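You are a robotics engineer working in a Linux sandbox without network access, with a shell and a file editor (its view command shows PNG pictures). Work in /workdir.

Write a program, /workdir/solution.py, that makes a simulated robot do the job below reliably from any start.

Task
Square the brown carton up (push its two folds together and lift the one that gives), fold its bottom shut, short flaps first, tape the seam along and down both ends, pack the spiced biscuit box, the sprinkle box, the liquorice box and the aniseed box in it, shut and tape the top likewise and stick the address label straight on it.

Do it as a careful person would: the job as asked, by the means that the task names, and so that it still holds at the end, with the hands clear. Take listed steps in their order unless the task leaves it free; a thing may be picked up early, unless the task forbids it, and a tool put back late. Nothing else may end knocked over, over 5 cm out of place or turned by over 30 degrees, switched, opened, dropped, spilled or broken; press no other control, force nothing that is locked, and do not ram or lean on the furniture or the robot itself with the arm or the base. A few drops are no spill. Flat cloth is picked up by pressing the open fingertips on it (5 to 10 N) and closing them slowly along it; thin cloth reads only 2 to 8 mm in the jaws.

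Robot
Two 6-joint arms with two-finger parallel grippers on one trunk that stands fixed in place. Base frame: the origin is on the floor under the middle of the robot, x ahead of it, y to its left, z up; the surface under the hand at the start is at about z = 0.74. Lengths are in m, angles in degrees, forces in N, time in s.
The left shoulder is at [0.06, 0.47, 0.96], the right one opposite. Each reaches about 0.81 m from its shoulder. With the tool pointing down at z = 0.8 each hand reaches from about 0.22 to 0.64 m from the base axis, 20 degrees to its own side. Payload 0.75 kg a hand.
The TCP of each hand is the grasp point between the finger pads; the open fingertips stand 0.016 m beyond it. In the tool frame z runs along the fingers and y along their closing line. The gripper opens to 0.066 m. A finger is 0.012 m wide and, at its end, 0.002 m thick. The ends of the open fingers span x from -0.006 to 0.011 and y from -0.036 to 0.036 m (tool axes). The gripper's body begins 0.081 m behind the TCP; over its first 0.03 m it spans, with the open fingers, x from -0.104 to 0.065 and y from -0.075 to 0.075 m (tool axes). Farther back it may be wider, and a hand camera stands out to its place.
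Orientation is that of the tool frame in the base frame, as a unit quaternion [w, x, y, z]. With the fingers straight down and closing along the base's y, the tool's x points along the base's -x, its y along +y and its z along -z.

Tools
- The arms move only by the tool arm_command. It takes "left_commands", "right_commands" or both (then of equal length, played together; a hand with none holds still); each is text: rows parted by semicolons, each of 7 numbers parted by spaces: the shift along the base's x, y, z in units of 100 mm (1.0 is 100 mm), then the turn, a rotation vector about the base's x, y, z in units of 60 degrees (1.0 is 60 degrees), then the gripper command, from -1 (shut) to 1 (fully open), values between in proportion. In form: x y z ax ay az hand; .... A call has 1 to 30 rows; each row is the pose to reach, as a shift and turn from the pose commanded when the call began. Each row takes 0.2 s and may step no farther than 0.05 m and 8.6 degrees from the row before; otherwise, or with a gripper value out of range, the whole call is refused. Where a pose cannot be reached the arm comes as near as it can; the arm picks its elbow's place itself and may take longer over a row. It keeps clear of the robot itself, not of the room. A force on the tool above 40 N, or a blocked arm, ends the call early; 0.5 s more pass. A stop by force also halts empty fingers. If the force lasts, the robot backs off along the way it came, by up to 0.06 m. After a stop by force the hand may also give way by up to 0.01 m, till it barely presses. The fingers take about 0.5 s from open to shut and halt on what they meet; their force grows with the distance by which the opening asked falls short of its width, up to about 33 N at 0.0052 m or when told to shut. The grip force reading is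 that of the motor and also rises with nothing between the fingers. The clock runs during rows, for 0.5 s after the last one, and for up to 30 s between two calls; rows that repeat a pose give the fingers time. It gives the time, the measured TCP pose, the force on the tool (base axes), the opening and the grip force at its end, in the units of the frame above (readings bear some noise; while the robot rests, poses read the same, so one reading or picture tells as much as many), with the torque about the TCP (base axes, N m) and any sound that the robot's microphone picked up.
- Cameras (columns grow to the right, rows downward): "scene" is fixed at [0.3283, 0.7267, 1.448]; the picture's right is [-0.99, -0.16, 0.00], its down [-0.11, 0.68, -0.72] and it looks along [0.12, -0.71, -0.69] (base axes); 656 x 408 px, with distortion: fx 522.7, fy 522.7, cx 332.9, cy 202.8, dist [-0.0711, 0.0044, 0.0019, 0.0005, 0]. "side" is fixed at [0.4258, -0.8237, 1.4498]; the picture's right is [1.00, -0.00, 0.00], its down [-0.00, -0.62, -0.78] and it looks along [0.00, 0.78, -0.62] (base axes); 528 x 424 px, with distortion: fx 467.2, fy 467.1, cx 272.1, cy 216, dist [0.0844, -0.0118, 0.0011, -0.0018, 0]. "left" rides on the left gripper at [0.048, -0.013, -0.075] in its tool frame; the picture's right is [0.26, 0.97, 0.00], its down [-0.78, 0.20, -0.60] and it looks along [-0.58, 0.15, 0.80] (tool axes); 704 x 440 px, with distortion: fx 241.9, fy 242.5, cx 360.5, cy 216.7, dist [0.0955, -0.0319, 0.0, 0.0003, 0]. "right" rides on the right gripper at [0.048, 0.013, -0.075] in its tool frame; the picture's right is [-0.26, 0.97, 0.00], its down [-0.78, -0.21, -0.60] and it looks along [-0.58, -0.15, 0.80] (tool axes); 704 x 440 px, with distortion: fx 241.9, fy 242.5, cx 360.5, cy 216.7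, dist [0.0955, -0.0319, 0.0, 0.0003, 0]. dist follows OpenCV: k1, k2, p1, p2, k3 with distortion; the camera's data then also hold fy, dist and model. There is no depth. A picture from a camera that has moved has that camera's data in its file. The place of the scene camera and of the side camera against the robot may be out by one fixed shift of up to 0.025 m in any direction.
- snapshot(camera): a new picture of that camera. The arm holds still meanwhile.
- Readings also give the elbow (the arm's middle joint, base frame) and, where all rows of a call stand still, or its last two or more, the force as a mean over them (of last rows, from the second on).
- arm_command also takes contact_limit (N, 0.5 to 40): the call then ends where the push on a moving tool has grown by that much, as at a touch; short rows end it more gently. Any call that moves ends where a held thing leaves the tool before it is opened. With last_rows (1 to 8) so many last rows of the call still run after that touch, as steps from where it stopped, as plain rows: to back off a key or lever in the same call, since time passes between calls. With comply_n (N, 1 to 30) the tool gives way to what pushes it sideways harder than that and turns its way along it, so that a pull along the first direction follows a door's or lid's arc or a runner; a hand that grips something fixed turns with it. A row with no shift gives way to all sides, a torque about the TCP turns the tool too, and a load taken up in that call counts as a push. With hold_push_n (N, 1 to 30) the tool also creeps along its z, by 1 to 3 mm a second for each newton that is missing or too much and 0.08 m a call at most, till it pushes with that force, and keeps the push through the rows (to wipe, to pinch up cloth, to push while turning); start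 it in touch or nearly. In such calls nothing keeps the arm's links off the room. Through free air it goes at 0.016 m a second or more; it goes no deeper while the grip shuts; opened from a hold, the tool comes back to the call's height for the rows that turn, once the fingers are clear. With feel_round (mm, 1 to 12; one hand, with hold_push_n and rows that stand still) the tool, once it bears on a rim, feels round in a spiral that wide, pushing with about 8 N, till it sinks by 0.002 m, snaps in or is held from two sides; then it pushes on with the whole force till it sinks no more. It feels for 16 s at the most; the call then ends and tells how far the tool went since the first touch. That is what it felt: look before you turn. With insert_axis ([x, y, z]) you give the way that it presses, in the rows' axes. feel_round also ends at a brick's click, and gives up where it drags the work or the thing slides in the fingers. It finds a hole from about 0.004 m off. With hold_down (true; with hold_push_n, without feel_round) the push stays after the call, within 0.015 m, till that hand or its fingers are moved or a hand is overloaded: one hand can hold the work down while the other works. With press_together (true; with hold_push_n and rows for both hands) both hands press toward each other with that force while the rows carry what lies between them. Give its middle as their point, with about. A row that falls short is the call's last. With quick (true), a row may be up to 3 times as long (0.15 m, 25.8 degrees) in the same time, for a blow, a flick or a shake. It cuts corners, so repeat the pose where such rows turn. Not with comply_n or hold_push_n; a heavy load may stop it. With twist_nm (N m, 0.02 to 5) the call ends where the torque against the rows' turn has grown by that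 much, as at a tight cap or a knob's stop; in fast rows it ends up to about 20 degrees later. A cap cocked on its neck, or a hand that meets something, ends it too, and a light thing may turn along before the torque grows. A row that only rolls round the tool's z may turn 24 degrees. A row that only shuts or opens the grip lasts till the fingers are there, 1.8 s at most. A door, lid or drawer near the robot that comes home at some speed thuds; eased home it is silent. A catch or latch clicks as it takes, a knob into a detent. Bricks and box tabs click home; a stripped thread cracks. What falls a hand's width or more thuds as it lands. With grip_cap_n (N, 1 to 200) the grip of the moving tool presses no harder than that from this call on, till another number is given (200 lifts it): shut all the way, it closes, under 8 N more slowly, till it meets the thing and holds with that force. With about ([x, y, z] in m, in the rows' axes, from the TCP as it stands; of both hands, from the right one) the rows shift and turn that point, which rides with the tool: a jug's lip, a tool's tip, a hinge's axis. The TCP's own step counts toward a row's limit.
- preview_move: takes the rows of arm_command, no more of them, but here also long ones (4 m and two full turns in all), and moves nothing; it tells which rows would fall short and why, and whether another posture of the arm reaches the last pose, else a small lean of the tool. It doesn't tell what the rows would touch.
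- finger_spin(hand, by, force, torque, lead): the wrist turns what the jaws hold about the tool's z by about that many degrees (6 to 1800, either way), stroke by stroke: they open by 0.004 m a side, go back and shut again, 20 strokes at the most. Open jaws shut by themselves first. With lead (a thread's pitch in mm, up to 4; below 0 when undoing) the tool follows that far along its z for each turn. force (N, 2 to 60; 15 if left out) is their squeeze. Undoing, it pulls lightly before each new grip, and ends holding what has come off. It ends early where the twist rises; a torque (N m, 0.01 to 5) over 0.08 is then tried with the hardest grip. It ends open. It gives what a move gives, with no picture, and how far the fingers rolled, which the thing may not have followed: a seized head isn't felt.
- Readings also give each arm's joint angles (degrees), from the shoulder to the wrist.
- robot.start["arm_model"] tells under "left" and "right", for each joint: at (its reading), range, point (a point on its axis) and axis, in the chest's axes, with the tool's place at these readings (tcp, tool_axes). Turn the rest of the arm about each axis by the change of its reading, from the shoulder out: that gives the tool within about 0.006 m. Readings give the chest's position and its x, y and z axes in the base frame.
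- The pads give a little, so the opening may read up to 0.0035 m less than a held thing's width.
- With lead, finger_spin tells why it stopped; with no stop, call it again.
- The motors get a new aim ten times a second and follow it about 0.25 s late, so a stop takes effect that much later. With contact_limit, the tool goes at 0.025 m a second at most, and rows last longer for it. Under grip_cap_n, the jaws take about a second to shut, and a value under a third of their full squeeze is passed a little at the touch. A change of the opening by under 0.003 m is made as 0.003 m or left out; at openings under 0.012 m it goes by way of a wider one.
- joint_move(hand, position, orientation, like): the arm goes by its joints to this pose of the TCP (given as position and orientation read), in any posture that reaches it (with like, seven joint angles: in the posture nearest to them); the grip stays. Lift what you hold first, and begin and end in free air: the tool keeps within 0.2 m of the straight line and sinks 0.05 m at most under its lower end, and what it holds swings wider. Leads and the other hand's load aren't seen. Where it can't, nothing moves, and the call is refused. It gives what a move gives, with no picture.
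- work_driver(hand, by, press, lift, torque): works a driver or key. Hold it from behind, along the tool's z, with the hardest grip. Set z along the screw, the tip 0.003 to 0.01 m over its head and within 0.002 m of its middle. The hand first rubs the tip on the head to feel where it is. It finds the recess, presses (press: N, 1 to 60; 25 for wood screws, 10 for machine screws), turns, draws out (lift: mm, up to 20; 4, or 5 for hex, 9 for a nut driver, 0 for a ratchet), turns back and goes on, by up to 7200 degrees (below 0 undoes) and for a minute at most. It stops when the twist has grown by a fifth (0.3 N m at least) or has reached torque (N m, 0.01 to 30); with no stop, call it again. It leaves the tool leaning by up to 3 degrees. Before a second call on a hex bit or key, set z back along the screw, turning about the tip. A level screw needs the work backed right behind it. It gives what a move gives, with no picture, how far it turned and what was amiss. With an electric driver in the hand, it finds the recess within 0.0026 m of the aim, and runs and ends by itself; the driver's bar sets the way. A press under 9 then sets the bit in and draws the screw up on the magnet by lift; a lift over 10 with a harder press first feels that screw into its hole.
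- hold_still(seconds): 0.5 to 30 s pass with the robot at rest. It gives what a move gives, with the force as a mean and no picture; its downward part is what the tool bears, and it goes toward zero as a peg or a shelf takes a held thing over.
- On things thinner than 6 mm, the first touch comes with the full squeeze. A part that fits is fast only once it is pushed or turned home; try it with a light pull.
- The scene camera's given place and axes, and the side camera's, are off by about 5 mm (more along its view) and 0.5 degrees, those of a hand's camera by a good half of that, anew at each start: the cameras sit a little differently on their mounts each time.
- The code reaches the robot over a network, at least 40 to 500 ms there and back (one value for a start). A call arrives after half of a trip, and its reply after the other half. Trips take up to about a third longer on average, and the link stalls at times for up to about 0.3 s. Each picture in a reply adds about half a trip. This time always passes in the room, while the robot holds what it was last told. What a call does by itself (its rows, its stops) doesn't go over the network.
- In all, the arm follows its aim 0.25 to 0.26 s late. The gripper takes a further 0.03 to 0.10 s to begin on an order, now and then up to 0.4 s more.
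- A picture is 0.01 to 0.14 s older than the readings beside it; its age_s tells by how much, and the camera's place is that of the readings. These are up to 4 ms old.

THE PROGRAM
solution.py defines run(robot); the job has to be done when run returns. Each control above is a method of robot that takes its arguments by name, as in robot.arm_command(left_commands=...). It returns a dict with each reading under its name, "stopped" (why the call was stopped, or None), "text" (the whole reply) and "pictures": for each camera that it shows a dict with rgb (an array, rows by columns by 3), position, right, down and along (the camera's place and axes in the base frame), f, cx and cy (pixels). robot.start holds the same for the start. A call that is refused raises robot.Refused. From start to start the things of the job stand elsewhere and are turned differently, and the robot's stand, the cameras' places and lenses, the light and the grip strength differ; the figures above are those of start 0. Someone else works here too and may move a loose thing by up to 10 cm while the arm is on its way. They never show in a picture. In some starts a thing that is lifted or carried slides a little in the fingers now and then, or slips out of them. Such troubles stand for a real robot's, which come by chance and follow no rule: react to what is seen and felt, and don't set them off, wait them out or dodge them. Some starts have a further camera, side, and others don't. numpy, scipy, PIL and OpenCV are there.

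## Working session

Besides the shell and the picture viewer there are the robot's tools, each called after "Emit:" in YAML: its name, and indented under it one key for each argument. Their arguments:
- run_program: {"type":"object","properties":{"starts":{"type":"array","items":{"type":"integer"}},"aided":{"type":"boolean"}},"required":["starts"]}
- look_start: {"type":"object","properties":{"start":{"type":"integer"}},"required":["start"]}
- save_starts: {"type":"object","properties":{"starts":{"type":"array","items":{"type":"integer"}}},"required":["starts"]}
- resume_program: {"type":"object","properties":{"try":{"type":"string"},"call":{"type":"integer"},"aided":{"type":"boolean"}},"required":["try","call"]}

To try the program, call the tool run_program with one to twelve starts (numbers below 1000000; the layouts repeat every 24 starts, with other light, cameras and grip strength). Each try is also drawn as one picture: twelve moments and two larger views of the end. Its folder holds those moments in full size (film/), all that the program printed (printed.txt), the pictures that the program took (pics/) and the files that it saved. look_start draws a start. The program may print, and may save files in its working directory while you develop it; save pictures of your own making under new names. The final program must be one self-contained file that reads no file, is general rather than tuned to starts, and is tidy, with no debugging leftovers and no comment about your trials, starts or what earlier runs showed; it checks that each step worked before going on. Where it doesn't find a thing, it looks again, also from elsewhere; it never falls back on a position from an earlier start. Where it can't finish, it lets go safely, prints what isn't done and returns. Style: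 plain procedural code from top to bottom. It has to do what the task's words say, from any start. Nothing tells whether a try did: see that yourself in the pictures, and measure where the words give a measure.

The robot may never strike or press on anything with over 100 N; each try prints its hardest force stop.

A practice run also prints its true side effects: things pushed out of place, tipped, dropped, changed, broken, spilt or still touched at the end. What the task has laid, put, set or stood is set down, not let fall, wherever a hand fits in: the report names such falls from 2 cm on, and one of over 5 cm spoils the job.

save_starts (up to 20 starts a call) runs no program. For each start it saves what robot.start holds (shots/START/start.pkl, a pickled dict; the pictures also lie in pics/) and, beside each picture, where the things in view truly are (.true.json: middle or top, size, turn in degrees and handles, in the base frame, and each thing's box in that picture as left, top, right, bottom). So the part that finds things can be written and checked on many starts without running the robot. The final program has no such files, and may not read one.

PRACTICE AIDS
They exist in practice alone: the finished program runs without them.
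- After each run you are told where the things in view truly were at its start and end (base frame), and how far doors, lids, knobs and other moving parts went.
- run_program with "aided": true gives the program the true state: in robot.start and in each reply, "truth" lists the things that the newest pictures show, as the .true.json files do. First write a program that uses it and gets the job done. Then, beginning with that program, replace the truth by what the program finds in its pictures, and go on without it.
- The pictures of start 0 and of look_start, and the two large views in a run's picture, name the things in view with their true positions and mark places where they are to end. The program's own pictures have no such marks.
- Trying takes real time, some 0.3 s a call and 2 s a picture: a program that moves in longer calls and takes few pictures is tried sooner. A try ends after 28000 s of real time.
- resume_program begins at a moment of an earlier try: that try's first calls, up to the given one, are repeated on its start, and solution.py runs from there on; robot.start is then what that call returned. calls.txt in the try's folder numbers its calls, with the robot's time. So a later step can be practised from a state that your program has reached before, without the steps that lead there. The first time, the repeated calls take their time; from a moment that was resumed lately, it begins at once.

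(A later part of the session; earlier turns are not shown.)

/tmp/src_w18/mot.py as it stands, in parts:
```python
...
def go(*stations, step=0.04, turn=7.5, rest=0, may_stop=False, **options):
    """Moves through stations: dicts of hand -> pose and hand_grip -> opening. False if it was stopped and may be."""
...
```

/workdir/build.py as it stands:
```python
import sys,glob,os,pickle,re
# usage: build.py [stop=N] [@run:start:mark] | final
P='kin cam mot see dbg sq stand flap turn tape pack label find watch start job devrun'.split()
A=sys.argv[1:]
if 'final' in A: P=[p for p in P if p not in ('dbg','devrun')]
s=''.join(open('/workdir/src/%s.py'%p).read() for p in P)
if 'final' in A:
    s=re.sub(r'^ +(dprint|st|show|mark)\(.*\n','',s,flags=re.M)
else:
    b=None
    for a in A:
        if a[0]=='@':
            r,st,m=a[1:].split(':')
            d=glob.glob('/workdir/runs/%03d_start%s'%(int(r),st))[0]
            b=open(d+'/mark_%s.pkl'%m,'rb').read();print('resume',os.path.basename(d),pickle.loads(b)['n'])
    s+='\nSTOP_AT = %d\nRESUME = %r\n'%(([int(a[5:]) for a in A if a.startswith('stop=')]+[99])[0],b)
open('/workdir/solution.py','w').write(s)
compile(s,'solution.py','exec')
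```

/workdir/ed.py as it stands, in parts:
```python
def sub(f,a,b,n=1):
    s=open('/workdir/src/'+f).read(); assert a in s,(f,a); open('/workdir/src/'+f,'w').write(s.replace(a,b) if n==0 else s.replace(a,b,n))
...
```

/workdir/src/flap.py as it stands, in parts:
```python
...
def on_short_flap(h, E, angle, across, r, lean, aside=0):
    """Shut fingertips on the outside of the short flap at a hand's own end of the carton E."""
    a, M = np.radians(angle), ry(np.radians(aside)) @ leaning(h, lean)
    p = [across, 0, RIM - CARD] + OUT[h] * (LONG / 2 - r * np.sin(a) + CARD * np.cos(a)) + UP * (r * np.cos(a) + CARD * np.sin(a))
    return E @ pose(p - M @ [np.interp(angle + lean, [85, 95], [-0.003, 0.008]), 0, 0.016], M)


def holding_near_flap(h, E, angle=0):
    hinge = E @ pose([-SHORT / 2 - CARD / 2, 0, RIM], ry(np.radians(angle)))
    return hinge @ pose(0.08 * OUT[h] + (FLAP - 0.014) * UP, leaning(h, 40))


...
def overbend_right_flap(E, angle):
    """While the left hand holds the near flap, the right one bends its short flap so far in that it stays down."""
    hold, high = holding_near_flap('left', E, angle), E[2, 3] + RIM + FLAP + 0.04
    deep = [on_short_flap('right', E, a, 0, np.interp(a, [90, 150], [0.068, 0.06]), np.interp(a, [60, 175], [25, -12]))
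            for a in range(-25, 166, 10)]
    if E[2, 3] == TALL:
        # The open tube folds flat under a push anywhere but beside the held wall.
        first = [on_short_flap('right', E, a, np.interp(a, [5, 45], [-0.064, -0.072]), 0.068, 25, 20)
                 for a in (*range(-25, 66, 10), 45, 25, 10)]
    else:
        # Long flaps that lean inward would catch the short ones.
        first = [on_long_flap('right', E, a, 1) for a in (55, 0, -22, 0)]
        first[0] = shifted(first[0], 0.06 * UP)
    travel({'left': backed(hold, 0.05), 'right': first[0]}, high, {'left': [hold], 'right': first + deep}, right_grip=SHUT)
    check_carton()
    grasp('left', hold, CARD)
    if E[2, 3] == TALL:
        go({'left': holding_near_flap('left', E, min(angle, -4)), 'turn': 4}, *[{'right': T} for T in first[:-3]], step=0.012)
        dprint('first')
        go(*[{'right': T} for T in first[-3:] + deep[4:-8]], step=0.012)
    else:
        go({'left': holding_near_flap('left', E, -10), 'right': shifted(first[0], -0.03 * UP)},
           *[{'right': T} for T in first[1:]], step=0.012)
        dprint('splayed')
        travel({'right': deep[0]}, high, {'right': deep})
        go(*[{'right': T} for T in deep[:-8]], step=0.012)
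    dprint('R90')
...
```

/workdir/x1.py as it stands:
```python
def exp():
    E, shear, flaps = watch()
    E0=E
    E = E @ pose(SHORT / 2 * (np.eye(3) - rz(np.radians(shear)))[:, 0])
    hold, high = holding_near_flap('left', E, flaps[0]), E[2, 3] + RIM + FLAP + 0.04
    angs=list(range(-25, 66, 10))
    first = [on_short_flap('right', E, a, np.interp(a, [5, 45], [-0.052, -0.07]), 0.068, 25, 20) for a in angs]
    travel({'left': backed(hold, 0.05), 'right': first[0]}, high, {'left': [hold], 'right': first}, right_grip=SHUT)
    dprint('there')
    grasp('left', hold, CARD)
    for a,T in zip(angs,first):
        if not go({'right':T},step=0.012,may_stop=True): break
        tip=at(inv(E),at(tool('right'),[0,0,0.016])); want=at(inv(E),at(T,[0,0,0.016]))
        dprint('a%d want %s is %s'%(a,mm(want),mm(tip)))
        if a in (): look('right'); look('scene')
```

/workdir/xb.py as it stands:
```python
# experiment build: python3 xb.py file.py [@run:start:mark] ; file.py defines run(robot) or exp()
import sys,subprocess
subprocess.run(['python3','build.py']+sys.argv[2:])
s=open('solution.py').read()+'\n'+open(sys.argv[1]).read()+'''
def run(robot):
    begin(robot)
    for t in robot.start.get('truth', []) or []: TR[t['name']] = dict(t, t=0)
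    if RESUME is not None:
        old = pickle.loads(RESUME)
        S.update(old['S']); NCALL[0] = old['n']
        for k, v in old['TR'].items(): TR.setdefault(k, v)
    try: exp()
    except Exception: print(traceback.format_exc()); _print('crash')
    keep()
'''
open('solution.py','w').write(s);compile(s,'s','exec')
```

```bash
cd /workdir && for d in runs/143_start* runs/140_start* runs/139_start* runs/138_start*; do [ -f $d/log.txt ] && awk '/== 6 /{g=1} g&&/watch.*tall/{w=$0} /== 7 /{f=1} f&&/grasp/{split(w,a,"|"); split($0,b,"|"); sub(/.*\] y/,"y",a[1]); sub(/.*t9/,"t9",b[2]); sub(/F\[.*/,"",b[2]); printf "%s => %s", a[1], b[2]; n=1} n&&/first|STOP/{s=$0; sub(/.*t[89][0-9]/,"",s); print " => " substr(s,1,50); exit}' $d/log.txt; done
```

```text
y19 a-8 [-1 -1  3  0] ERR -2 0 y0.3  => t90 w80 L0 R-0 F-1 B-1  =>  w88 L0 R63 F-1 B-3 F[-3  7  0][ 1 -4  3]
y19 a-8 [-2 -4  2 -3] ERR -4 4 y-0.2  => t90 w83 L0 R-0 F-1 B-3  =>  w89 L0 R64 F-1 B-3 F[-1  5  0][-1 -4  3]
y19 a-12 [ 0 -2  1 -2] ERR -1 2 y-0.9  => t90 w78 L0 R-0 F0 B-2  =>  w86 L0 R61 F-0 B-4 F[0 4 1][ 1 -4  3]
y18 a-8 [ 0  1  2 -1] ERR -0 -0 y1.1  => t90 w80 L0 R-0 F0 B0  =>  w87 L0 R61 F0 B-3 F[-1  3  4][-1 -7  1]
y17 a-10 [ 5 -1  4  2] ERR -4 1 y-0.1  => t90 w79 L-0 R-0 F3 B-1  => 149   STOP stopped in row 15 (right hand): the arm
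y16 a-5 [-2 -6 -1 -2] ERR -1 3 y-0.8  => t90 w84 L0 R-0 F-1 B-6  =>  w91 L0 R64 F-1 B-6 F[-2  3  1][ 1 -4  3]
y16 a-9 [ 2  0  2 -3] ERR -3 1 y-0.2  => t90 w80 L-0 R-0 F2 B1  =>  w88 L-0 R61 F2 B-2 F[-1  3  1][-1 -5  3]
y19 a-9 [-1  0  0  1] ERR -1 1 y-0.6  => t90 w80 L0 R-0 F-0 B-0  =>  w89 L0 R62 F-0 B-3 F[-2  5  1][-1 -5  3]
y17 a-13 [-1  1  4 -1] ERR -2 3 y-0.8  => t90 w75 L-0 R-0 F-1 B-1  =>  w86 L-0 R61 F-1 B-4 F[0 5 0][-3 -9  2]
y17 a-10 [ 3  0  7 -5] ERR -5 4 y0.4  => t90 w80 L0 R0 F2 B-0  =>  w88 L0 R64 F2 B-3 F[0 0 3][-2 -6  1]
y19 a-9 [ 3 -1  2 -2] ERR -3 1 y-0.1  => t90 w81 L-0 R-0 F2 B0  =>  w87 L-0 R61 F2 B-2 F[0 3 4][ 2 -4  3]
y21 a-10 [ 2  0  2 -4] ERR -4 1 y0.8  => t90 w79 L0 R-0 F2 B0  => 156   STOP stopped in row 11 (right hand): the for
y18 a-9 [-1  0  0 -7] ERR -2 1 y-0.8  => t90 w80 L0 R0 F-0 B-0  =>  w86 L0 R61 F-1 B-3 F[-1  4  2][ 1 -4  4]
y17 a-12 [-2  0  1 -3] ERR -0 4 y-1.1  => t90 w78 L0 R-0 F-1 B-1  =>  w85 L0 R62 F-2 B-5 F[-2  7  0][-2 -8  2]
y17 a-14 [ 2  0  2 -2] ERR -2 0 y0.6  => t90 w74 L-0 R-0 F1 B-0  =>  w79 L-0 R51 F-1 B-11 F[-1  4  2][ -3 -12   8]
y18 a-14 [-1  0  1 -4] ERR -1 2 y0.9  => t90 w77 L0 R-0 F-1 B-2  =>  w84 L0 R59 F-1 B-6 F[-2  6  0][ -4 -10   2]
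y17 a-13 [-1  1  3 -1] ERR -2 3 y-0.5  => t90 w75 L-0 R0 F-1 B-1  =>  w85 L-0 R62 F-1 B-5 F[-2  6  1][-2 -8  4]
y16 a-10 [-1 -1 -1 -9] ERR -2 2 y0.1  => t90 w80 L0 R-0 F0 B-1  =>  w86 L0 R62 F-0 B-4 F[-3  6  0][-1 -7  2]
y17 a-7 [-4 -1  2 -3] ERR -1 4 y-0.5  => t90 w82 L0 R-0 F-3 B-4  =>  w85 L0 R65 F-4 B-6 F[-2  5  1][-1 -6  2]
y18 a-7 [ 0  0  1 -7] ERR -3 -1 y0.6  => t90 w80 L0 R-0 F-0 B-1  =>  w85 L0 R60 F-0 B-4 F[-2  6  0][-2 -9  2]
y17 a-15 [ 6  0  6 -5] ERR -5 4 y-0.0  => t90 w74 L-1 R0 F4 B-0  => 247   STOP stopped in row 11 (right hand): the arm
y19 a-10 [ 2  0  1 -2] ERR -2 3 y-1.0  => t90 w80 L0 R-0 F1 B-1  =>  w86 L0 R62 F1 B-4 F[0 3 3][-1 -6  3]
y17 a-7 [ 3  0  3 -2] ERR -3 1 y-0.1  => t90 w82 L-0 R-0 F2 B1  =>  w86 L-0 R61 F2 B-2 F[-1  6  1][-1 -7  2]
 => t90 w80 L-1 R-0 F1 B1  =>  w85 L-1 R58 F-0 B-5 F[-1  1  5][ 2 -7  6]
```

```bash
cd /workdir && python3 - <<'E'
from ed import *
sub('flap.py',"""        go({'left': holding_near_flap('left', E, min(angle, -4)), 'turn': 4}, *[{'right': T} for T in first[:-3]], step=0.012)
""","""        # Held upright, the near flap lets the short one pass and then braces it.
        go({'left': holding_near_flap('left', E, -0.5), 'turn': 4}, *[{'right': T} for T in first[:-3]], step=0.012)
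""")
E
python3 build.py stop=8 @143:1016:7
```

```text
resume 143_start1016 139
```

Emit:
resume_program:
  try: "143_start1016"
  call: 139
  aided: true

```text
start 1016: the program ran to its end; ended at 501 s after 149 calls; force stops 1, the hardest at 40 N; side effects: none; picture: runs/149_start1016/film.png
truly, at the start (base frame, m): brown carton middle [0.391, -0.021, 0.742], turned -101.0 degrees; spiced biscuit box middle [0.254, 0.337, 0.76], turned 173.0 degrees; brown carton inside top [0.348, -0.013, 0.828], turned -101.0 degrees; sprinkle box middle [0.4, 0.193, 0.76], turned 94.0 degrees; liquorice box middle [0.532, 0.165, 0.755], turned 99.0 degrees; aniseed box middle [0.564, 0.299, 0.756], turned 118.0 degrees; address label middle [0.581, -0.33, 0.815], turned -74.0 degrees; blue tape gun middle [0.358, -0.486, 0.769], turned -3.0 degrees; label feeder middle [0.606, -0.323, 0.777], turned -74.0 degrees; brown carton left bottom flap middle [0.31, 0.031, 0.749], turned to 0.0 degrees (shut 90.0, open 0.0); brown carton left wall middle [0.398, 0.013, 0.749], turned to 2.0 degrees (shut 90.0, open 0.0); brown carton right top flap middle [0.44, -0.24, 0.745], turned to -0.0 degrees (shut 90.0, open 0.0); brown carton back top flap middle [0.451, -0.206, 0.752], turned to 0.0 degrees (shut 90.0, open 0.0); brown carton front bottom flap middle [0.299, -0.003, 0.742], turned to 0.0 degrees (shut 90.0, open 0.0); brown carton left top flap middle [0.486, -0.004, 0.749], turned to 0.0 degrees (shut 90.0, open 0.0); brown carton back wall middle [0.359, -0.188, 0.752], turned to 178.0 degrees (shut 90.0, open 0.0)
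truly, at the end (base frame, m): brown carton middle [0.272, -0.114, 0.876], turned -67.0 degrees; spiced biscuit box middle [0.254, 0.337, 0.76], turned 173.0 degrees; sprinkle box middle [0.421, 0.323, 0.76], turned 97.0 degrees; liquorice box middle [0.357, 0.44, 0.755], turned -156.0 degrees; aniseed box middle [0.564, 0.299, 0.756], turned 118.0 degrees; address label middle [0.581, -0.33, 0.815], turned -74.0 degrees; brown carton right bottom flap middle [0.384, -0.154, 0.922], turned to 91.8 degrees (shut 90.0, open 0.0); brown carton right wall middle [0.4, -0.194, 0.876], turned to 88.9 degrees (shut 90.0, open 0.0); brown carton front bottom flap middle [0.304, -0.1, 0.953], turned to 52.5 degrees (shut 90.0, open 0.0); brown carton back bottom flap middle [0.401, -0.063, 0.953], turned to 53.4 degrees (shut 90.0, open 0.0); brown carton right top flap middle [0.399, -0.194, 0.786], turned to 0.4 degrees (shut 90.0, open 0.0); brown carton left bottom flap middle [0.322, -0.009, 0.924], turned to 88.3 degrees (shut 90.0, open 0.0); brown carton left wall middle [0.306, 0.031, 0.876], turned to 88.9 degrees (shut 90.0, open 0.0); brown carton back wall middle [0.433, -0.05, 0.876], turned to 91.1 degrees (shut 90.0, open 0.0); brown carton front top flap middle [0.273, -0.113, 0.783], turned to 1.0 degrees (shut 90.0, open 0.0); blue tape gun middle [0.358, -0.486, 0.769], turned -3.0 degrees
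truly, parts that move: brown carton left bottom flap turns from 90 (shut) to 0 (open) degrees: 0 at the start, -0.6 to 100.6 on the way, 88.3 at the end; brown carton left wall turns from 90 (shut) to 0 (open) degrees: 2 at the start, 2 to 134.4 on the way, 88.9 at the end; brown carton right top flap turns from 90 (shut) to 0 (open) degrees: -0 at the start, -0.2 to 0.4 on the way, 0.4 at the end; brown carton back top flap turns from 90 (shut) to 0 (open) degrees: 0 at the start, -0.7 to 13.5 on the way, 4.6 at the end; brown carton front bottom flap turns from 90 (shut) to 0 (open) degrees: 0 at the start, -6.8 to 90.3 on the way, 52.5 at the end; brown carton left top flap turns from 90 (shut) to 0 (open) degrees: 0 at the start, -0.1 to 1.5 on the way, 1.3 at the end; brown carton back wall turns from 90 (shut) to 0 (open) degrees: 178 at the start, 45.6 to 178 on the way, 91.1 at the end; brown carton right bottom flap turns from 90 (shut) to 0 (open) degrees: -0 at the start, -0 to 165 on the way, 91.8 at the end
```

```bash
cd /workdir && cut -c1-190 runs/149_start1016/log.txt | head -40
```

```text
139 == 7 fold the bottom shut t=234
144   watch q0.95 tall [345 -92] y17 a-10 [ 5 -1  4  2] ERR -4 1 y-0.2 | C[263 -105 876] y-73 t90 w79 L0 R-0 F-0 B-1 F[ 8 -4  3][7 0 2]
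149   bare [0. 0. 0. 0.] | C[263 -105 876] y-73 t90 w79 L0 R-0 F-0 B-1 F[ 1 -2  2][2 1 3]
153   grasp 2.5 | C[263 -100 876] y-74 t90 w79 L-1 R-0 F3 B-1 F[1 0 3][0 1 2]
154   first | C[253 -101 876] y-76 t90 w119 L-1 R17 F-7 B-1 F[-5  4  4][  6 -13   3]
155   R90 | C[256 -100 876] y-74 t90 w133 L-1 R5 F-2 B-1 F[0 1 2][-2 -6  0]
156   STOP stopped in row 6 (right hand): the force on the tool changed by as much as was asked; the commanded pose now l
156 Trouble: a move was cut short: stopped in row 6 (right hand): the force on the tool changed by as much as was asked; the commanded pose now lies on the row's line, as far along as the to
167   watch q0.90 tall [297 2] y19 a6 [93  6  3  6] ERR -1 -1 y-1.0 | C[220 -35 876] y-70 t90 w95 L-1 R4 F0 B-1 F[-5  4 -3][-6  0 -4]
173   bare [0. 0. 0. 0.] | C[220 -35 876] y-70 t90 w95 L-1 R4 F0 B-1 F[-5  3  0][0 1 2]
174   caged left 1.0 | C[226 -24 876] y-65 t90 w84 L-1 R4 F0 B-1 F[-2  3  1][-2 -6 -1]
175   shoved | C[258 -92 876] y-72 t90 w76 L-0 R4 F0 B-1 F[-6  6  0][ 3  3 -1]
181   watch q0.94 tall [341 -70] y16 a-12 [ 6 -2  4  7] ERR -3 1 y-0.7 | C[258 -78 876] y-73 t90 w76 L-0 R4 F0 B-2 F[ 6 -4  4][-7  0 -4]
186   bare [0. 0. 0. 0.] | C[258 -78 876] y-73 t90 w76 L-0 R4 F0 B-2 F[0 0 2][ 2 -1  2]
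190   grasp 2.8 | C[258 -38 878] y-73 t90 w89 L30 R4 F2 B-2 F[ 1 -2  1][ 0 -1  2]
191   first | C[254 -36 876] y-73 t90 w97 L30 R18 F-0 B-2 F[ 1 -2  2][ -1 -11   1]
192   R90 | C[253 -36 876] y-73 t90 w107 L30 R10 F-1 B-8 F[1 0 1][-4 -9  2]
193   Rmax | C[246 -37 876] y-74 t90 w103 L29 R15 F-1 B-5 F[-1 -3  0][ 5  8 16]
195   Rrest | C[249 -30 876] y-71 t90 w99 L28 R8 F0 B-4 F[ 2 -6  1][5 4 0]
200   watch q0.95 tall [322 11] y18 a9 [ 3 -4 10  9] ERR -4 -0 y-0.6 | C[249 -30 876] y-71 t90 w99 L28 R8 F0 B-4 F[-5  2 -2][6 1 2]
205   bare [0. 0. 0. 0.] | C[249 -30 876] y-71 t90 w99 L28 R8 F0 B-4 F[0 0 1][1 0 2]
207   grasp 2.5 | C[248 -29 877] y-72 t90 w98 L28 R8 F1 B-4 F[0 0 2][0 1 0]
208   L | C[256 -32 876] y-73 t90 w82 L45 R8 F-6 B-4 F[-5 11 27][5 0 0]
209   STOP stopped in row 17 (right hand): the force on the tool passed its limit at 40 N (the readings are from after th
209 Trouble: a move was cut short: stopped in row 17 (right hand): the force on the tool passed its limit at 40 N (the readings are from after the stop); the commanded pose is now the measur
220   watch q0.97 tall [347 -15] y18 a-2 [ 2 -3 34 -5] ERR -4 0 y-0.5 | C[268 -41 876] y-71 t90 w87 L30 R7 F1 B-3 F[-3 -1 -2][-4 -1 -2]
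226   bare [0. 0. 0. 0.] | C[268 -41 876] y-71 t90 w87 L30 R7 F1 B-3 F[ 2 -2 -1][1 1 3]
227   caged left 1.0 | C[273 -31 878] y-68 t90 w81 L30 R7 F-3 B-3 F[-5  6  1][-4 -5  0]
228   shoved | C[275 -110 877] y-69 t90 w79 L30 R7 F-4 B-3 F[-6  7  0][ 3  4 -1]
234   watch q0.94 tall [356 -92] y20 a-9 [ 6 -3 33 10] ERR -3 1 y-0.4 | C[274 -111 876] y-69 t90 w79 L30 R7 F-4 B-3 F[ 7 -4  3][-5  1 -4]
239   bare [0. 0. 0. 0.] | C[274 -111 876] y-69 t90 w79 L30 R7 F-4 B-3 F[ 0 -1  2][1 0 2]
243   grasp 3.1 | C[282 -121 877] y-70 t90 w89 L34 R7 F2 B-3 F[0 0 3][0 0 1]
244   first | C[279 -121 877] y-69 t90 w92 L30 R66 F-0 B-3 F[ 1  0 -3][ 1 -4  3]
245   R90 | C[280 -120 877] y-68 t90 w92 L30 R80 F-0 B-3 F[ 0  0 -2][-3 -7  4]
246   Rmax | C[276 -123 879] y-70 t91 w88 L30 R165 F-1 B-3 F[ 1 -3 -1][3 6 0]
248   Rrest | C[285 -105 876] y-78 t90 w92 L29 R92 F-1 B-3 F[ 2 -5  1][6 4 0]
253   watch q0.92 tall [365 -80] y12 a3 [-1 -3 33 85] ERR -3 2 y-0.2 | C[285 -105 876] y-78 t90 w92 L29 R92 F-1 B-3 F[-5  2 -4][6 1 3]
258   bare [0. 0. 0. 0.] | C[285 -105 876] y-78 t90 w92 L29 R92 F-1 B-3 F[0 0 1][ 1 -1  1]
260   grasp 2.5 | C[284 -105 876] y-78 t90 w89 L29 R92 F-1 B-3 F[0 0 2][-1 -1  2]
261   L | C[284 -106 877] y-79 t90 w88 L86 R92 F-2 B-3 F[ 2 -3  7][5 3 0]
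```

```bash
cd /workdir && sed -i 's/\[-0.052, -0.07\]/[-0.073, -0.078]/; s/    for a,T in zip(angs,first):/    go({"left": holding_near_flap("left", E, -0.5)}); dprint("up")\n    for a,T in zip(angs,first):/' x1.py && python3 xb.py x1.py @143:1016:7
```

```text
resume 143_start1016 139
```

Emit:
resume_program:
  try: "143_start1016"
  call: 139
  aided: true

```text
start 1016: the program ran to its end; ended at 256 s after 21 calls; force stops 0; side effects: parcel front bottom is still touched; parcel right bottom is still touched; picture: runs/150_start1016/film.png
truly, at the start (base frame, m): brown carton middle [0.391, -0.021, 0.742], turned -101.0 degrees; spiced biscuit box middle [0.254, 0.337, 0.76], turned 173.0 degrees; brown carton inside top [0.348, -0.013, 0.828], turned -101.0 degrees; sprinkle box middle [0.4, 0.193, 0.76], turned 94.0 degrees; liquorice box middle [0.532, 0.165, 0.755], turned 99.0 degrees; aniseed box middle [0.564, 0.299, 0.756], turned 118.0 degrees; address label middle [0.581, -0.33, 0.815], turned -74.0 degrees; blue tape gun middle [0.358, -0.486, 0.769], turned -3.0 degrees; label feeder middle [0.606, -0.323, 0.777], turned -74.0 degrees; brown carton left bottom flap middle [0.31, 0.031, 0.749], turned to 0.0 degrees (shut 90.0, open 0.0); brown carton left wall middle [0.398, 0.013, 0.749], turned to 2.0 degrees (shut 90.0, open 0.0); brown carton right top flap middle [0.44, -0.24, 0.745], turned to -0.0 degrees (shut 90.0, open 0.0); brown carton back top flap middle [0.451, -0.206, 0.752], turned to 0.0 degrees (shut 90.0, open 0.0); brown carton front bottom flap middle [0.299, -0.003, 0.742], turned to 0.0 degrees (shut 90.0, open 0.0); brown carton left top flap middle [0.486, -0.004, 0.749], turned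 to 0.0 degrees (shut 90.0, open 0.0); brown carton back wall middle [0.359, -0.188, 0.752], turned to 178.0 degrees (shut 90.0, open 0.0)
truly, at the end (base frame, m): brown carton middle [0.265, -0.1, 0.876], turned -73.0 degrees; spiced biscuit box middle [0.254, 0.337, 0.76], turned 173.0 degrees; sprinkle box middle [0.421, 0.323, 0.76], turned 97.0 degrees; liquorice box middle [0.357, 0.44, 0.755], turned -156.0 degrees; aniseed box middle [0.564, 0.299, 0.756], turned 118.0 degrees; address label middle [0.581, -0.33, 0.815], turned -74.0 degrees; brown carton front bottom flap middle [0.264, -0.101, 0.97], turned to -2.1 degrees (shut 90.0, open 0.0); brown carton right bottom flap middle [0.381, -0.168, 0.948], turned to 54.3 degrees (shut 90.0, open 0.0); brown carton left bottom flap middle [0.315, 0.031, 0.966], turned to -0.6 degrees (shut 90.0, open 0.0); brown carton right wall middle [0.387, -0.203, 0.876], turned to 81.7 degrees (shut 90.0, open 0.0); brown carton left wall middle [0.315, 0.03, 0.876], turned to 81.7 degrees (shut 90.0, open 0.0); brown carton back bottom flap middle [0.443, -0.07, 0.97], turned to -8.4 degrees (shut 90.0, open 0.0); brown carton back wall middle [0.437, -0.072, 0.876], turned to 98.3 degrees (shut 90.0, open 0.0); brown carton front top flap middle [0.266, -0.1, 0.783], turned to 1.4 degrees (shut 90.0, open 0.0); brown carton right top flap middle [0.387, -0.203, 0.787], turned to 0.0 degrees (shut 90.0, open 0.0); brown carton left top flap middle [0.315, 0.03, 0.787], turned to 0.0 degrees (shut 90.0, open 0.0)
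truly, parts that move: brown carton left bottom flap turns from 90 (shut) to 0 (open) degrees: 0 at the start, -0.6 to 0.2 on the way, -0.6 at the end; brown carton left wall turns from 90 (shut) to 0 (open) degrees: 2 at the start, 2 to 81.7 on the way, 81.7 at the end; brown carton right top flap turns from 90 (shut) to 0 (open) degrees: -0 at the start, -0 to -0 on the way, 0 at the end; brown carton back top flap turns from 90 (shut) to 0 (open) degrees: 0 at the start, 0 to 0 on the way, 0 at the end; brown carton front bottom flap turns from 90 (shut) to 0 (open) degrees: 0 at the start, -2.1 to 3.5 on the way, -2.1 at the end; brown carton left top flap turns from 90 (shut) to 0 (open) degrees: 0 at the start, 0 to 0 on the way, 0 at the end; brown carton back wall turns from 90 (shut) to 0 (open) degrees: 178 at the start, 98.3 to 178 on the way, 98.3 at the end; brown carton right bottom flap turns from 90 (shut) to 0 (open) degrees: -0 at the start, -0 to 54.3 on the way, 54.3 at the end
```

```bash
cd /workdir && cut -c1-190 runs/150_start1016/log.txt
```

```text
144   watch q0.95 tall [345 -92] y17 a-10 [ 5 -1  4  2] ERR -3 2 y-0.2 | C[263 -105 876] y-73 t90 w79 L0 R-0 F-0 B-1 F[ 8 -4  3][7 0 2]
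145   there | C[263 -105 876] y-73 t90 w79 L0 R-0 F-0 B-1 F[ 1 -2  2][2 1 3]
149   grasp 2.5 | C[265 -101 876] y-73 t90 w79 L-1 R-0 F4 B-1 F[0 2 3][0 0 2]
150   up | C[265 -102 876] y-73 t90 w79 L-1 R-0 F0 B-1 F[ 2 -5  4][0 0 2]
151   a-25 want -73 -155 106 is -74 -153 104 | C[265 -102 876] y-73 t90 w79 L-1 R-0 F-0 B-1 F[ 3 -5  4][0 1 2]
152   a-15 want -73 -144 111 is -75 -143 108 | C[265 -102 876] y-73 t90 w79 L-1 R-0 F-0 B-1 F[ 3 -6  3][-3 -2 -2]
153   a-5 want -73 -132 113 is -75 -132 112 | C[265 -102 876] y-73 t90 w79 L-1 R-0 F-0 B-1 F[ 2 -5  3][-5 -3 -1]
154   a5 want -73 -120 114 is -74 -122 113 | C[265 -102 876] y-73 t90 w79 L-1 R4 F-0 B-1 F[ 3 -4  4][-4 -5 -2]
155   a15 want -75 -108 112 is -74 -114 111 | C[266 -102 876] y-72 t90 w79 L-1 R10 F-0 B-1 F[ 3 -4  4][-4 -6  0]
156   a25 want -76 -97 109 is -74 -105 108 | C[267 -101 876] y-72 t90 w78 L-1 R16 F-0 B-1 F[ 2 -2  3][-3 -8  0]
157   a35 want -77 -87 104 is -72 -95 104 | C[267 -101 876] y-72 t90 w78 L-1 R25 F-1 B-3 F[ 2 -1  3][ 2 -5  5]
158   a45 want -78 -77 96 is -71 -86 100 | C[267 -100 876] y-72 t90 w78 L-1 R33 F-2 B-5 F[ 0 -2  4][ 5 -6  9]
159   a55 want -78 -69 88 is -71 -77 92 | C[266 -100 876] y-72 t90 w79 L-1 R43 F-2 B-7 F[0 0 4][ 4 -6 10]
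160   a65 want -78 -58 80 is -74 -68 83 | C[265 -100 876] y-73 t90 w82 L-1 R54 F-2 B-8 F[2 1 5][-1 -8  6]
```

```bash
cd /workdir && python3 - <<'E'
from ed import *
sub('flap.py',"""        first = [on_short_flap('right', E, a, np.interp(a, [5, 45], [-0.064, -0.072]), 0.068, 25, 20)
                 for a in (*range(-25, 66, 10), 45, 25, 10)]
""","""        first = [on_short_flap('right', E, a, -0.073, 0.068, 25, 20) for a in (*range(-25, 66, 10), 45, 25, 10)]
""")
E
python3 build.py stop=8 @143:1016:7
```

```text
resume 143_start1016 139
```

Emit:
resume_program:
  try: "143_start1016"
  call: 139
  aided: true

```text
start 1016: the program ran to its end; ended at 345 s after 57 calls; force stops 0; side effects: none; picture: runs/151_start1016/film.png
truly, at the start (base frame, m): brown carton middle [0.391, -0.021, 0.742], turned -101.0 degrees; spiced biscuit box middle [0.254, 0.337, 0.76], turned 173.0 degrees; brown carton inside top [0.348, -0.013, 0.828], turned -101.0 degrees; sprinkle box middle [0.4, 0.193, 0.76], turned 94.0 degrees; liquorice box middle [0.532, 0.165, 0.755], turned 99.0 degrees; aniseed box middle [0.564, 0.299, 0.756], turned 118.0 degrees; address label middle [0.581, -0.33, 0.815], turned -74.0 degrees; blue tape gun middle [0.358, -0.486, 0.769], turned -3.0 degrees; label feeder middle [0.606, -0.323, 0.777], turned -74.0 degrees; brown carton left bottom flap middle [0.31, 0.031, 0.749], turned to 0.0 degrees (shut 90.0, open 0.0); brown carton left wall middle [0.398, 0.013, 0.749], turned to 2.0 degrees (shut 90.0, open 0.0); brown carton right top flap middle [0.44, -0.24, 0.745], turned to -0.0 degrees (shut 90.0, open 0.0); brown carton back top flap middle [0.451, -0.206, 0.752], turned to 0.0 degrees (shut 90.0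, open 0.0); brown carton front bottom flap middle [0.299, -0.003, 0.742], turned to 0.0 degrees (shut 90.0, open 0.0); brown carton left top flap middle [0.486, -0.004, 0.749], turned to 0.0 degrees (shut 90.0, open 0.0); brown carton back wall middle [0.359, -0.188, 0.752], turned to 178.0 degrees (shut 90.0, open 0.0)
truly, at the end (base frame, m): brown carton middle [0.237, -0.121, 0.876], turned -61.0 degrees; spiced biscuit box middle [0.254, 0.337, 0.76], turned 173.0 degrees; sprinkle box middle [0.421, 0.323, 0.76], turned 97.0 degrees; liquorice box middle [0.357, 0.44, 0.755], turned -156.0 degrees; aniseed box middle [0.564, 0.299, 0.756], turned 118.0 degrees; address label middle [0.581, -0.33, 0.815], turned -74.0 degrees; brown carton right bottom flap middle [0.352, -0.148, 0.924], turned to 88.5 degrees (shut 90.0, open 0.0); brown carton right wall middle [0.373, -0.186, 0.876], turned to 88.7 degrees (shut 90.0, open 0.0); brown carton front bottom flap middle [0.267, -0.104, 0.953], turned to 52.8 degrees (shut 90.0, open 0.0); brown carton back bottom flap middle [0.36, -0.056, 0.953], turned to 53.3 degrees (shut 90.0, open 0.0); brown carton right top flap middle [0.373, -0.187, 0.787], turned to 0.0 degrees (shut 90.0, open 0.0); brown carton back wall middle [0.39, -0.039, 0.876], turned to 91.3 degrees (shut 90.0, open 0.0); brown carton left bottom flap middle [0.275, -0.012, 0.924], turned to 88.4 degrees (shut 90.0, open 0.0); brown carton left wall middle [0.254, 0.027, 0.876], turned to 88.7 degrees (shut 90.0, open 0.0); brown carton front top flap middle [0.238, -0.12, 0.783], turned to 1.5 degrees (shut 90.0, open 0.0); blue tape gun middle [0.358, -0.486, 0.769], turned -3.0 degrees
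truly, parts that move: brown carton left bottom flap turns from 90 (shut) to 0 (open) degrees: 0 at the start, -0.3 to 115.5 on the way, 88.4 at the end; brown carton left wall turns from 90 (shut) to 0 (open) degrees: 2 at the start, 2 to 91 on the way, 88.7 at the end; brown carton right top flap turns from 90 (shut) to 0 (open) degrees: -0 at the start, -0 to -0 on the way, 0 at the end; brown carton back top flap turns from 90 (shut) to 0 (open) degrees: 0 at the start, -0.2 to 1.7 on the way, 0.4 at the end; brown carton front bottom flap turns from 90 (shut) to 0 (open) degrees: 0 at the start, -3 to 90.3 on the way, 52.8 at the end; brown carton left top flap turns from 90 (shut) to 0 (open) degrees: 0 at the start, 0 to 0 on the way, 0 at the end; brown carton back wall turns from 90 (shut) to 0 (open) degrees: 178 at the start, 89 to 178 on the way, 91.3 at the end; brown carton right bottom flap turns from 90 (shut) to 0 (open) degrees: -0 at the start, -0 to 143.1 on the way, 88.5 at the end
```

```bash
cd /workdir && cut -c1-190 runs/151_start1016/log.txt | head -40; cat src/job.py; cat src/turn.py
```

```text
139 == 7 fold the bottom shut t=234
144   watch q0.95 tall [345 -92] y17 a-10 [ 5 -1  4  1] ERR -3 1 y-0.2 | C[263 -105 876] y-73 t90 w79 L0 R-0 F-0 B-1 F[ 8 -4  3][7 0 2]
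149   bare [0. 0. 0. 0.] | C[263 -105 876] y-73 t90 w79 L0 R-0 F-0 B-1 F[ 0 -2  2][2 1 3]
153   grasp 2.5 | C[264 -103 876] y-73 t90 w79 L-0 R-0 F3 B-1 F[ 2 -1  6][0 1 2]
154   first | C[266 -102 876] y-72 t90 w85 L-0 R61 F-0 B-4 F[ 2 -3  4][-1 -7  2]
155   R90 | C[265 -102 876] y-72 t90 w91 L-0 R79 F-0 B-4 F[ 1 -3  3][-3 -6  3]
156   Rmax | C[251 -107 876] y-79 t90 w86 L-0 R143 F-0 B-4 F[ 1 -5 -1][ 0 13  8]
158   Rrest | C[258 -104 876] y-75 t90 w88 L-0 R83 F1 B-3 F[ 2 -5  1][4 4 0]
163   watch q0.93 tall [338 -80] y15 a-2 [ 1 -3  4 85] ERR -4 2 y0.4 | C[258 -104 876] y-75 t90 w88 L-0 R83 F1 B-3 F[-6  3 -2][ 0  1 -4]
168   bare [0. 0. 0. 0.] | C[258 -104 876] y-75 t90 w88 L-0 R83 F1 B-3 F[ 1 -2  2][0 1 3]
171   grasp 2.5 | C[258 -104 876] y-75 t90 w88 L-0 R83 F0 B-3 F[0 1 3][3 0 4]
172   L | C[267 -106 877] y-79 t90 w88 L86 R83 F-3 B-3 F[ 1  0 13][ 4 -1  1]
173   L | C[261 -104 877] y-76 t90 w91 L108 R83 F-3 B-3 F[ 1 -1  4][ 4  1 -2]
174   near | C[256 -105 879] y-71 t91 w87 L116 R84 F41 B-4 F[ 3 -1  2][-7 -4  7]
178   far 2 -1 7 | C[247 -118 876] y-63 t90 w89 L90 R90 F48 B88 F[0 2 9][-3 -3  2]
183   both | C[243 -113 876] y-65 t90 w88 L90 R90 F90 B90 F[-2  5 14][-2  2  6]
185   rest | C[237 -121 876] y-61 t90 w89 L88 R88 F53 B53 F[-1  0 -2][5 3 0]
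190   watch q0.96 tall [309 -78] y29 a-0 [55 54 42 81] ERR -4 -0 y0.2 | C[237 -121 876] y-61 t90 w89 L88 R88 F53 B53 F[ 0 -1 -4][-3  0 -1]


# The job

JOB = [('find the things', survey),
       *[('make room round the ' + name, make_room, name) for name in BOXES],
       ('square the carton up', square_up),
       ('stand the carton on end', stand_on_end),
       ('fold the bottom shut', fold_flaps),
       ('tape the bottom', tape_seam, 'tape bottom'),
       ('turn the carton over', turn_over),
       *[('pack the ' + name, pack, name) for name in BOXES],
       ('fold the top shut', fold_flaps),
       ('tape the top', tape_seam, 'tape top'),
       ('put the tape gun back', put_gun_home),
       ('stick the label on', stick_label)]


def persist(step, *args):
    """Calls a step, which looks and then acts, until it reports its work done. After trouble the hands withdraw first."""
    troubled = False
    for _ in range(16):
        try:
            if troubled:
                withdraw()
            troubled = False
            if step(*args):
                return True
        except Exception as trouble:
            print('Trouble:', trouble)
            dprint(traceback.format_exc()) if not isinstance(trouble, RuntimeError) else 0
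            troubled = True
    return False


def run(robot):
    begin(robot)
    stuck = False
    for what, step, *args in JOB:
        if stuck or not persist(step, *args):
            print('Not done:', what)
            stuck = stuck or step is not put_gun_home
    persist(withdraw)


# Sliding the carton and turning it over

END, SIDE = LONG / 2 + CARD, SHORT / 2 + CARD


def on_corners(E, gap, far):
    """Both hands with open fingers astride two opposite upright edges of the carton E, one of them at a far edge."""
    goals, end_wall = {}, rz(np.radians(S['maybe'][0][1][3]))[:, 0]
    for h, m in MIRROR.items():
        t, height, x = (np.radians(58), 0.005, 1) if h == far else (np.radians(64), 0.03, -1)
        out = unit(x * end_wall - [0, m, 0])
        edge, depth = x * SIDE * end_wall + [0, -m * END, height], OPEN / 2 * abs(out[1] / out[0])
        M = frame(-out * np.cos(t) - UP * np.sin(t), x=-UP)
        goals[h] = E @ pose(edge + out * (gap - depth) - M @ [-0.003, 0, 0.016], M)
    return goals


def around_carton(E, gap, far):
    """The hands on two opposite edges of the carton or, where neither can reach a far edge, on its end walls."""
    if far:
        return on_corners(E, gap, far)
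    return pinching(E @ pose([-0.02, 0, 0.03]), 12, np.interp(gap, [-0.003, 0.015, 0.05], [-0.018, 0.01, 0.03]))


def shove(E, goal):
    """Slides the carton from E toward a goal, as far as the hands reach with one hold of it."""
    for share, far in itertools.product((1, 0.7, 0.4), (*HANDS, None)):
        end = between(E, goal, share)
        way = [around_carton(between(E, end, s), -0.003, far) for s in np.linspace(0, 1, 7)]
        before = around_carton(E, 0.05, far)
        if all(postures(h, s[h]) for h in HANDS for s in (before, *way)):
            break
    travel(before, E[2, 3] + 0.15, {h: [s[h] for s in way] for h in HANDS}, left_grip=OPEN, right_grip=OPEN)
    settle(before, 0.003)
    check_carton()
    expect(end, S['maybe'][0][1][3], *S['maybe'][0][1][4:].reshape(2, 4))
    go(around_carton(E, 0.015, far), dict(way[0], step=0.007), rest=1)
    dprint('caged %s %.1f' % (far, share))
    go(*way[1:], step=0.015, turn=6, rest=2)
    dprint('shoved')
    go(dict(around_carton(end, 0.015, far), step=0.007), around_carton(end, 0.05, far))


def pinching(F, tilt, gap):
    """Both hands with open fingertips end-on at the end walls of a carton, on the y axis of F."""
    goals, t = {}, np.radians(tilt)
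    for h in HANDS:
        M = frame(-OUT[h] * np.cos(t) - UP * np.sin(t), x=-UP)
        goals[h] = F @ pose(OUT[h] * (END + gap) - M @ [0, 0, 0.016], M)
    return goals


def rolled(place, angle, lift=0.0):
    """The carton over a place on the table, rolled by an angle from standing on its bottom."""
    M = ry(np.radians(angle))
    corners = np.array([(x, 0, z) for x in (-SIDE, SIDE) for z in (-TOP, RIM + FLAP)]) @ M.T
    return place @ pose([-corners[:, 0].mean(), 0, lift - corners[:, 2].min()], M)


def quarter_roll(start, end, first, last, point, outcome):
    """Pinches the carton at a point of its end walls and rolls it from one angle and place to another."""
    way = []
    for s in np.linspace(0, 1, 13):
        angle = first + (last - first) * np.clip(1.2 * s - 0.1, 0, 1)
        C = rolled(between(start, end, s), angle, np.interp(s, [0, 0.1, 0.85, 1], [0, 0.03, 0.03, -0.002]))
        way.append((C @ pose(point, ry(np.radians(-last))), np.interp(s, [0.5, 1], [0, 15])))
    stations = [pinching(*w, gap) for w, gap in zip(way, [-0.018] * 10 + [-0.016, -0.014, -0.013])]
    travel(pinching(*way[0], 0.03), 1.0, {h: [s[h] for s in stations] for h in HANDS}, left_grip=0.056, right_grip=0.056)
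    settle(pinching(*way[0], 0.03), 0.003)
    check_carton()
    expect(*outcome)
    go(pinching(*way[0], 0.01), dict(stations[0], step=0.007), rest=1)
    dprint('pinched')
    go(*stations[1:], step=0.015, turn=6, rest=2)
    dprint('carried')
    go(dict(pinching(way[-1][0], 20, 0.008), step=0.007), pinching(way[-1][0], 25, 0.035))


def bring_to(name, tolerance):
    """True if the upright carton stands at a station; else it is shoved there."""
    E = watch()[0]
    if apart(E, station(name, E[2, 3])) < tolerance:
        return True
    shove(E, station(name, E[2, 3]))
    return False


def turn_over():
    """Rolls the carton from its top flaps on to its side, and from there on to its taped bottom."""
    E, goal = watch()[0], station('pack')
    start = shifted(E, (TABLE - E[2, 3]) * UP)
    if E[2, 3] == TALL and bring_to('turn', 0.025):
        quarter_roll(start, goal, 180, 90, [-0.035, 0, -0.005], (goal @ pose([(TOP - RIM - FLAP) / 2, 0, 0]), 90, FOLDED, STRAIGHT))
    elif E[2, 3] == TABLE:
        quarter_roll(start @ pose([(RIM + FLAP - TOP) / 2, 0, 0]), goal, 90, 0, [-0.045, 0, 0.032],
                     (station('pack', SQUAT), 0, STRAIGHT, FOLDED))
    return E[2, 3] == SQUAT
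```

```bash
cd /workdir && python3 build.py final && wc -l solution.py && python3 -m pyflakes solution.py 2>&1 | head; grep -n -i "truth\|dprint\|pickle\|open(" solution.py | head; cp solution.py /tmp/final_152.py; rm -rf /tmp/src_152; cp -r src /tmp/src_152
```

```text
2257 solution.py
python3.13: No module named pyflakes
```

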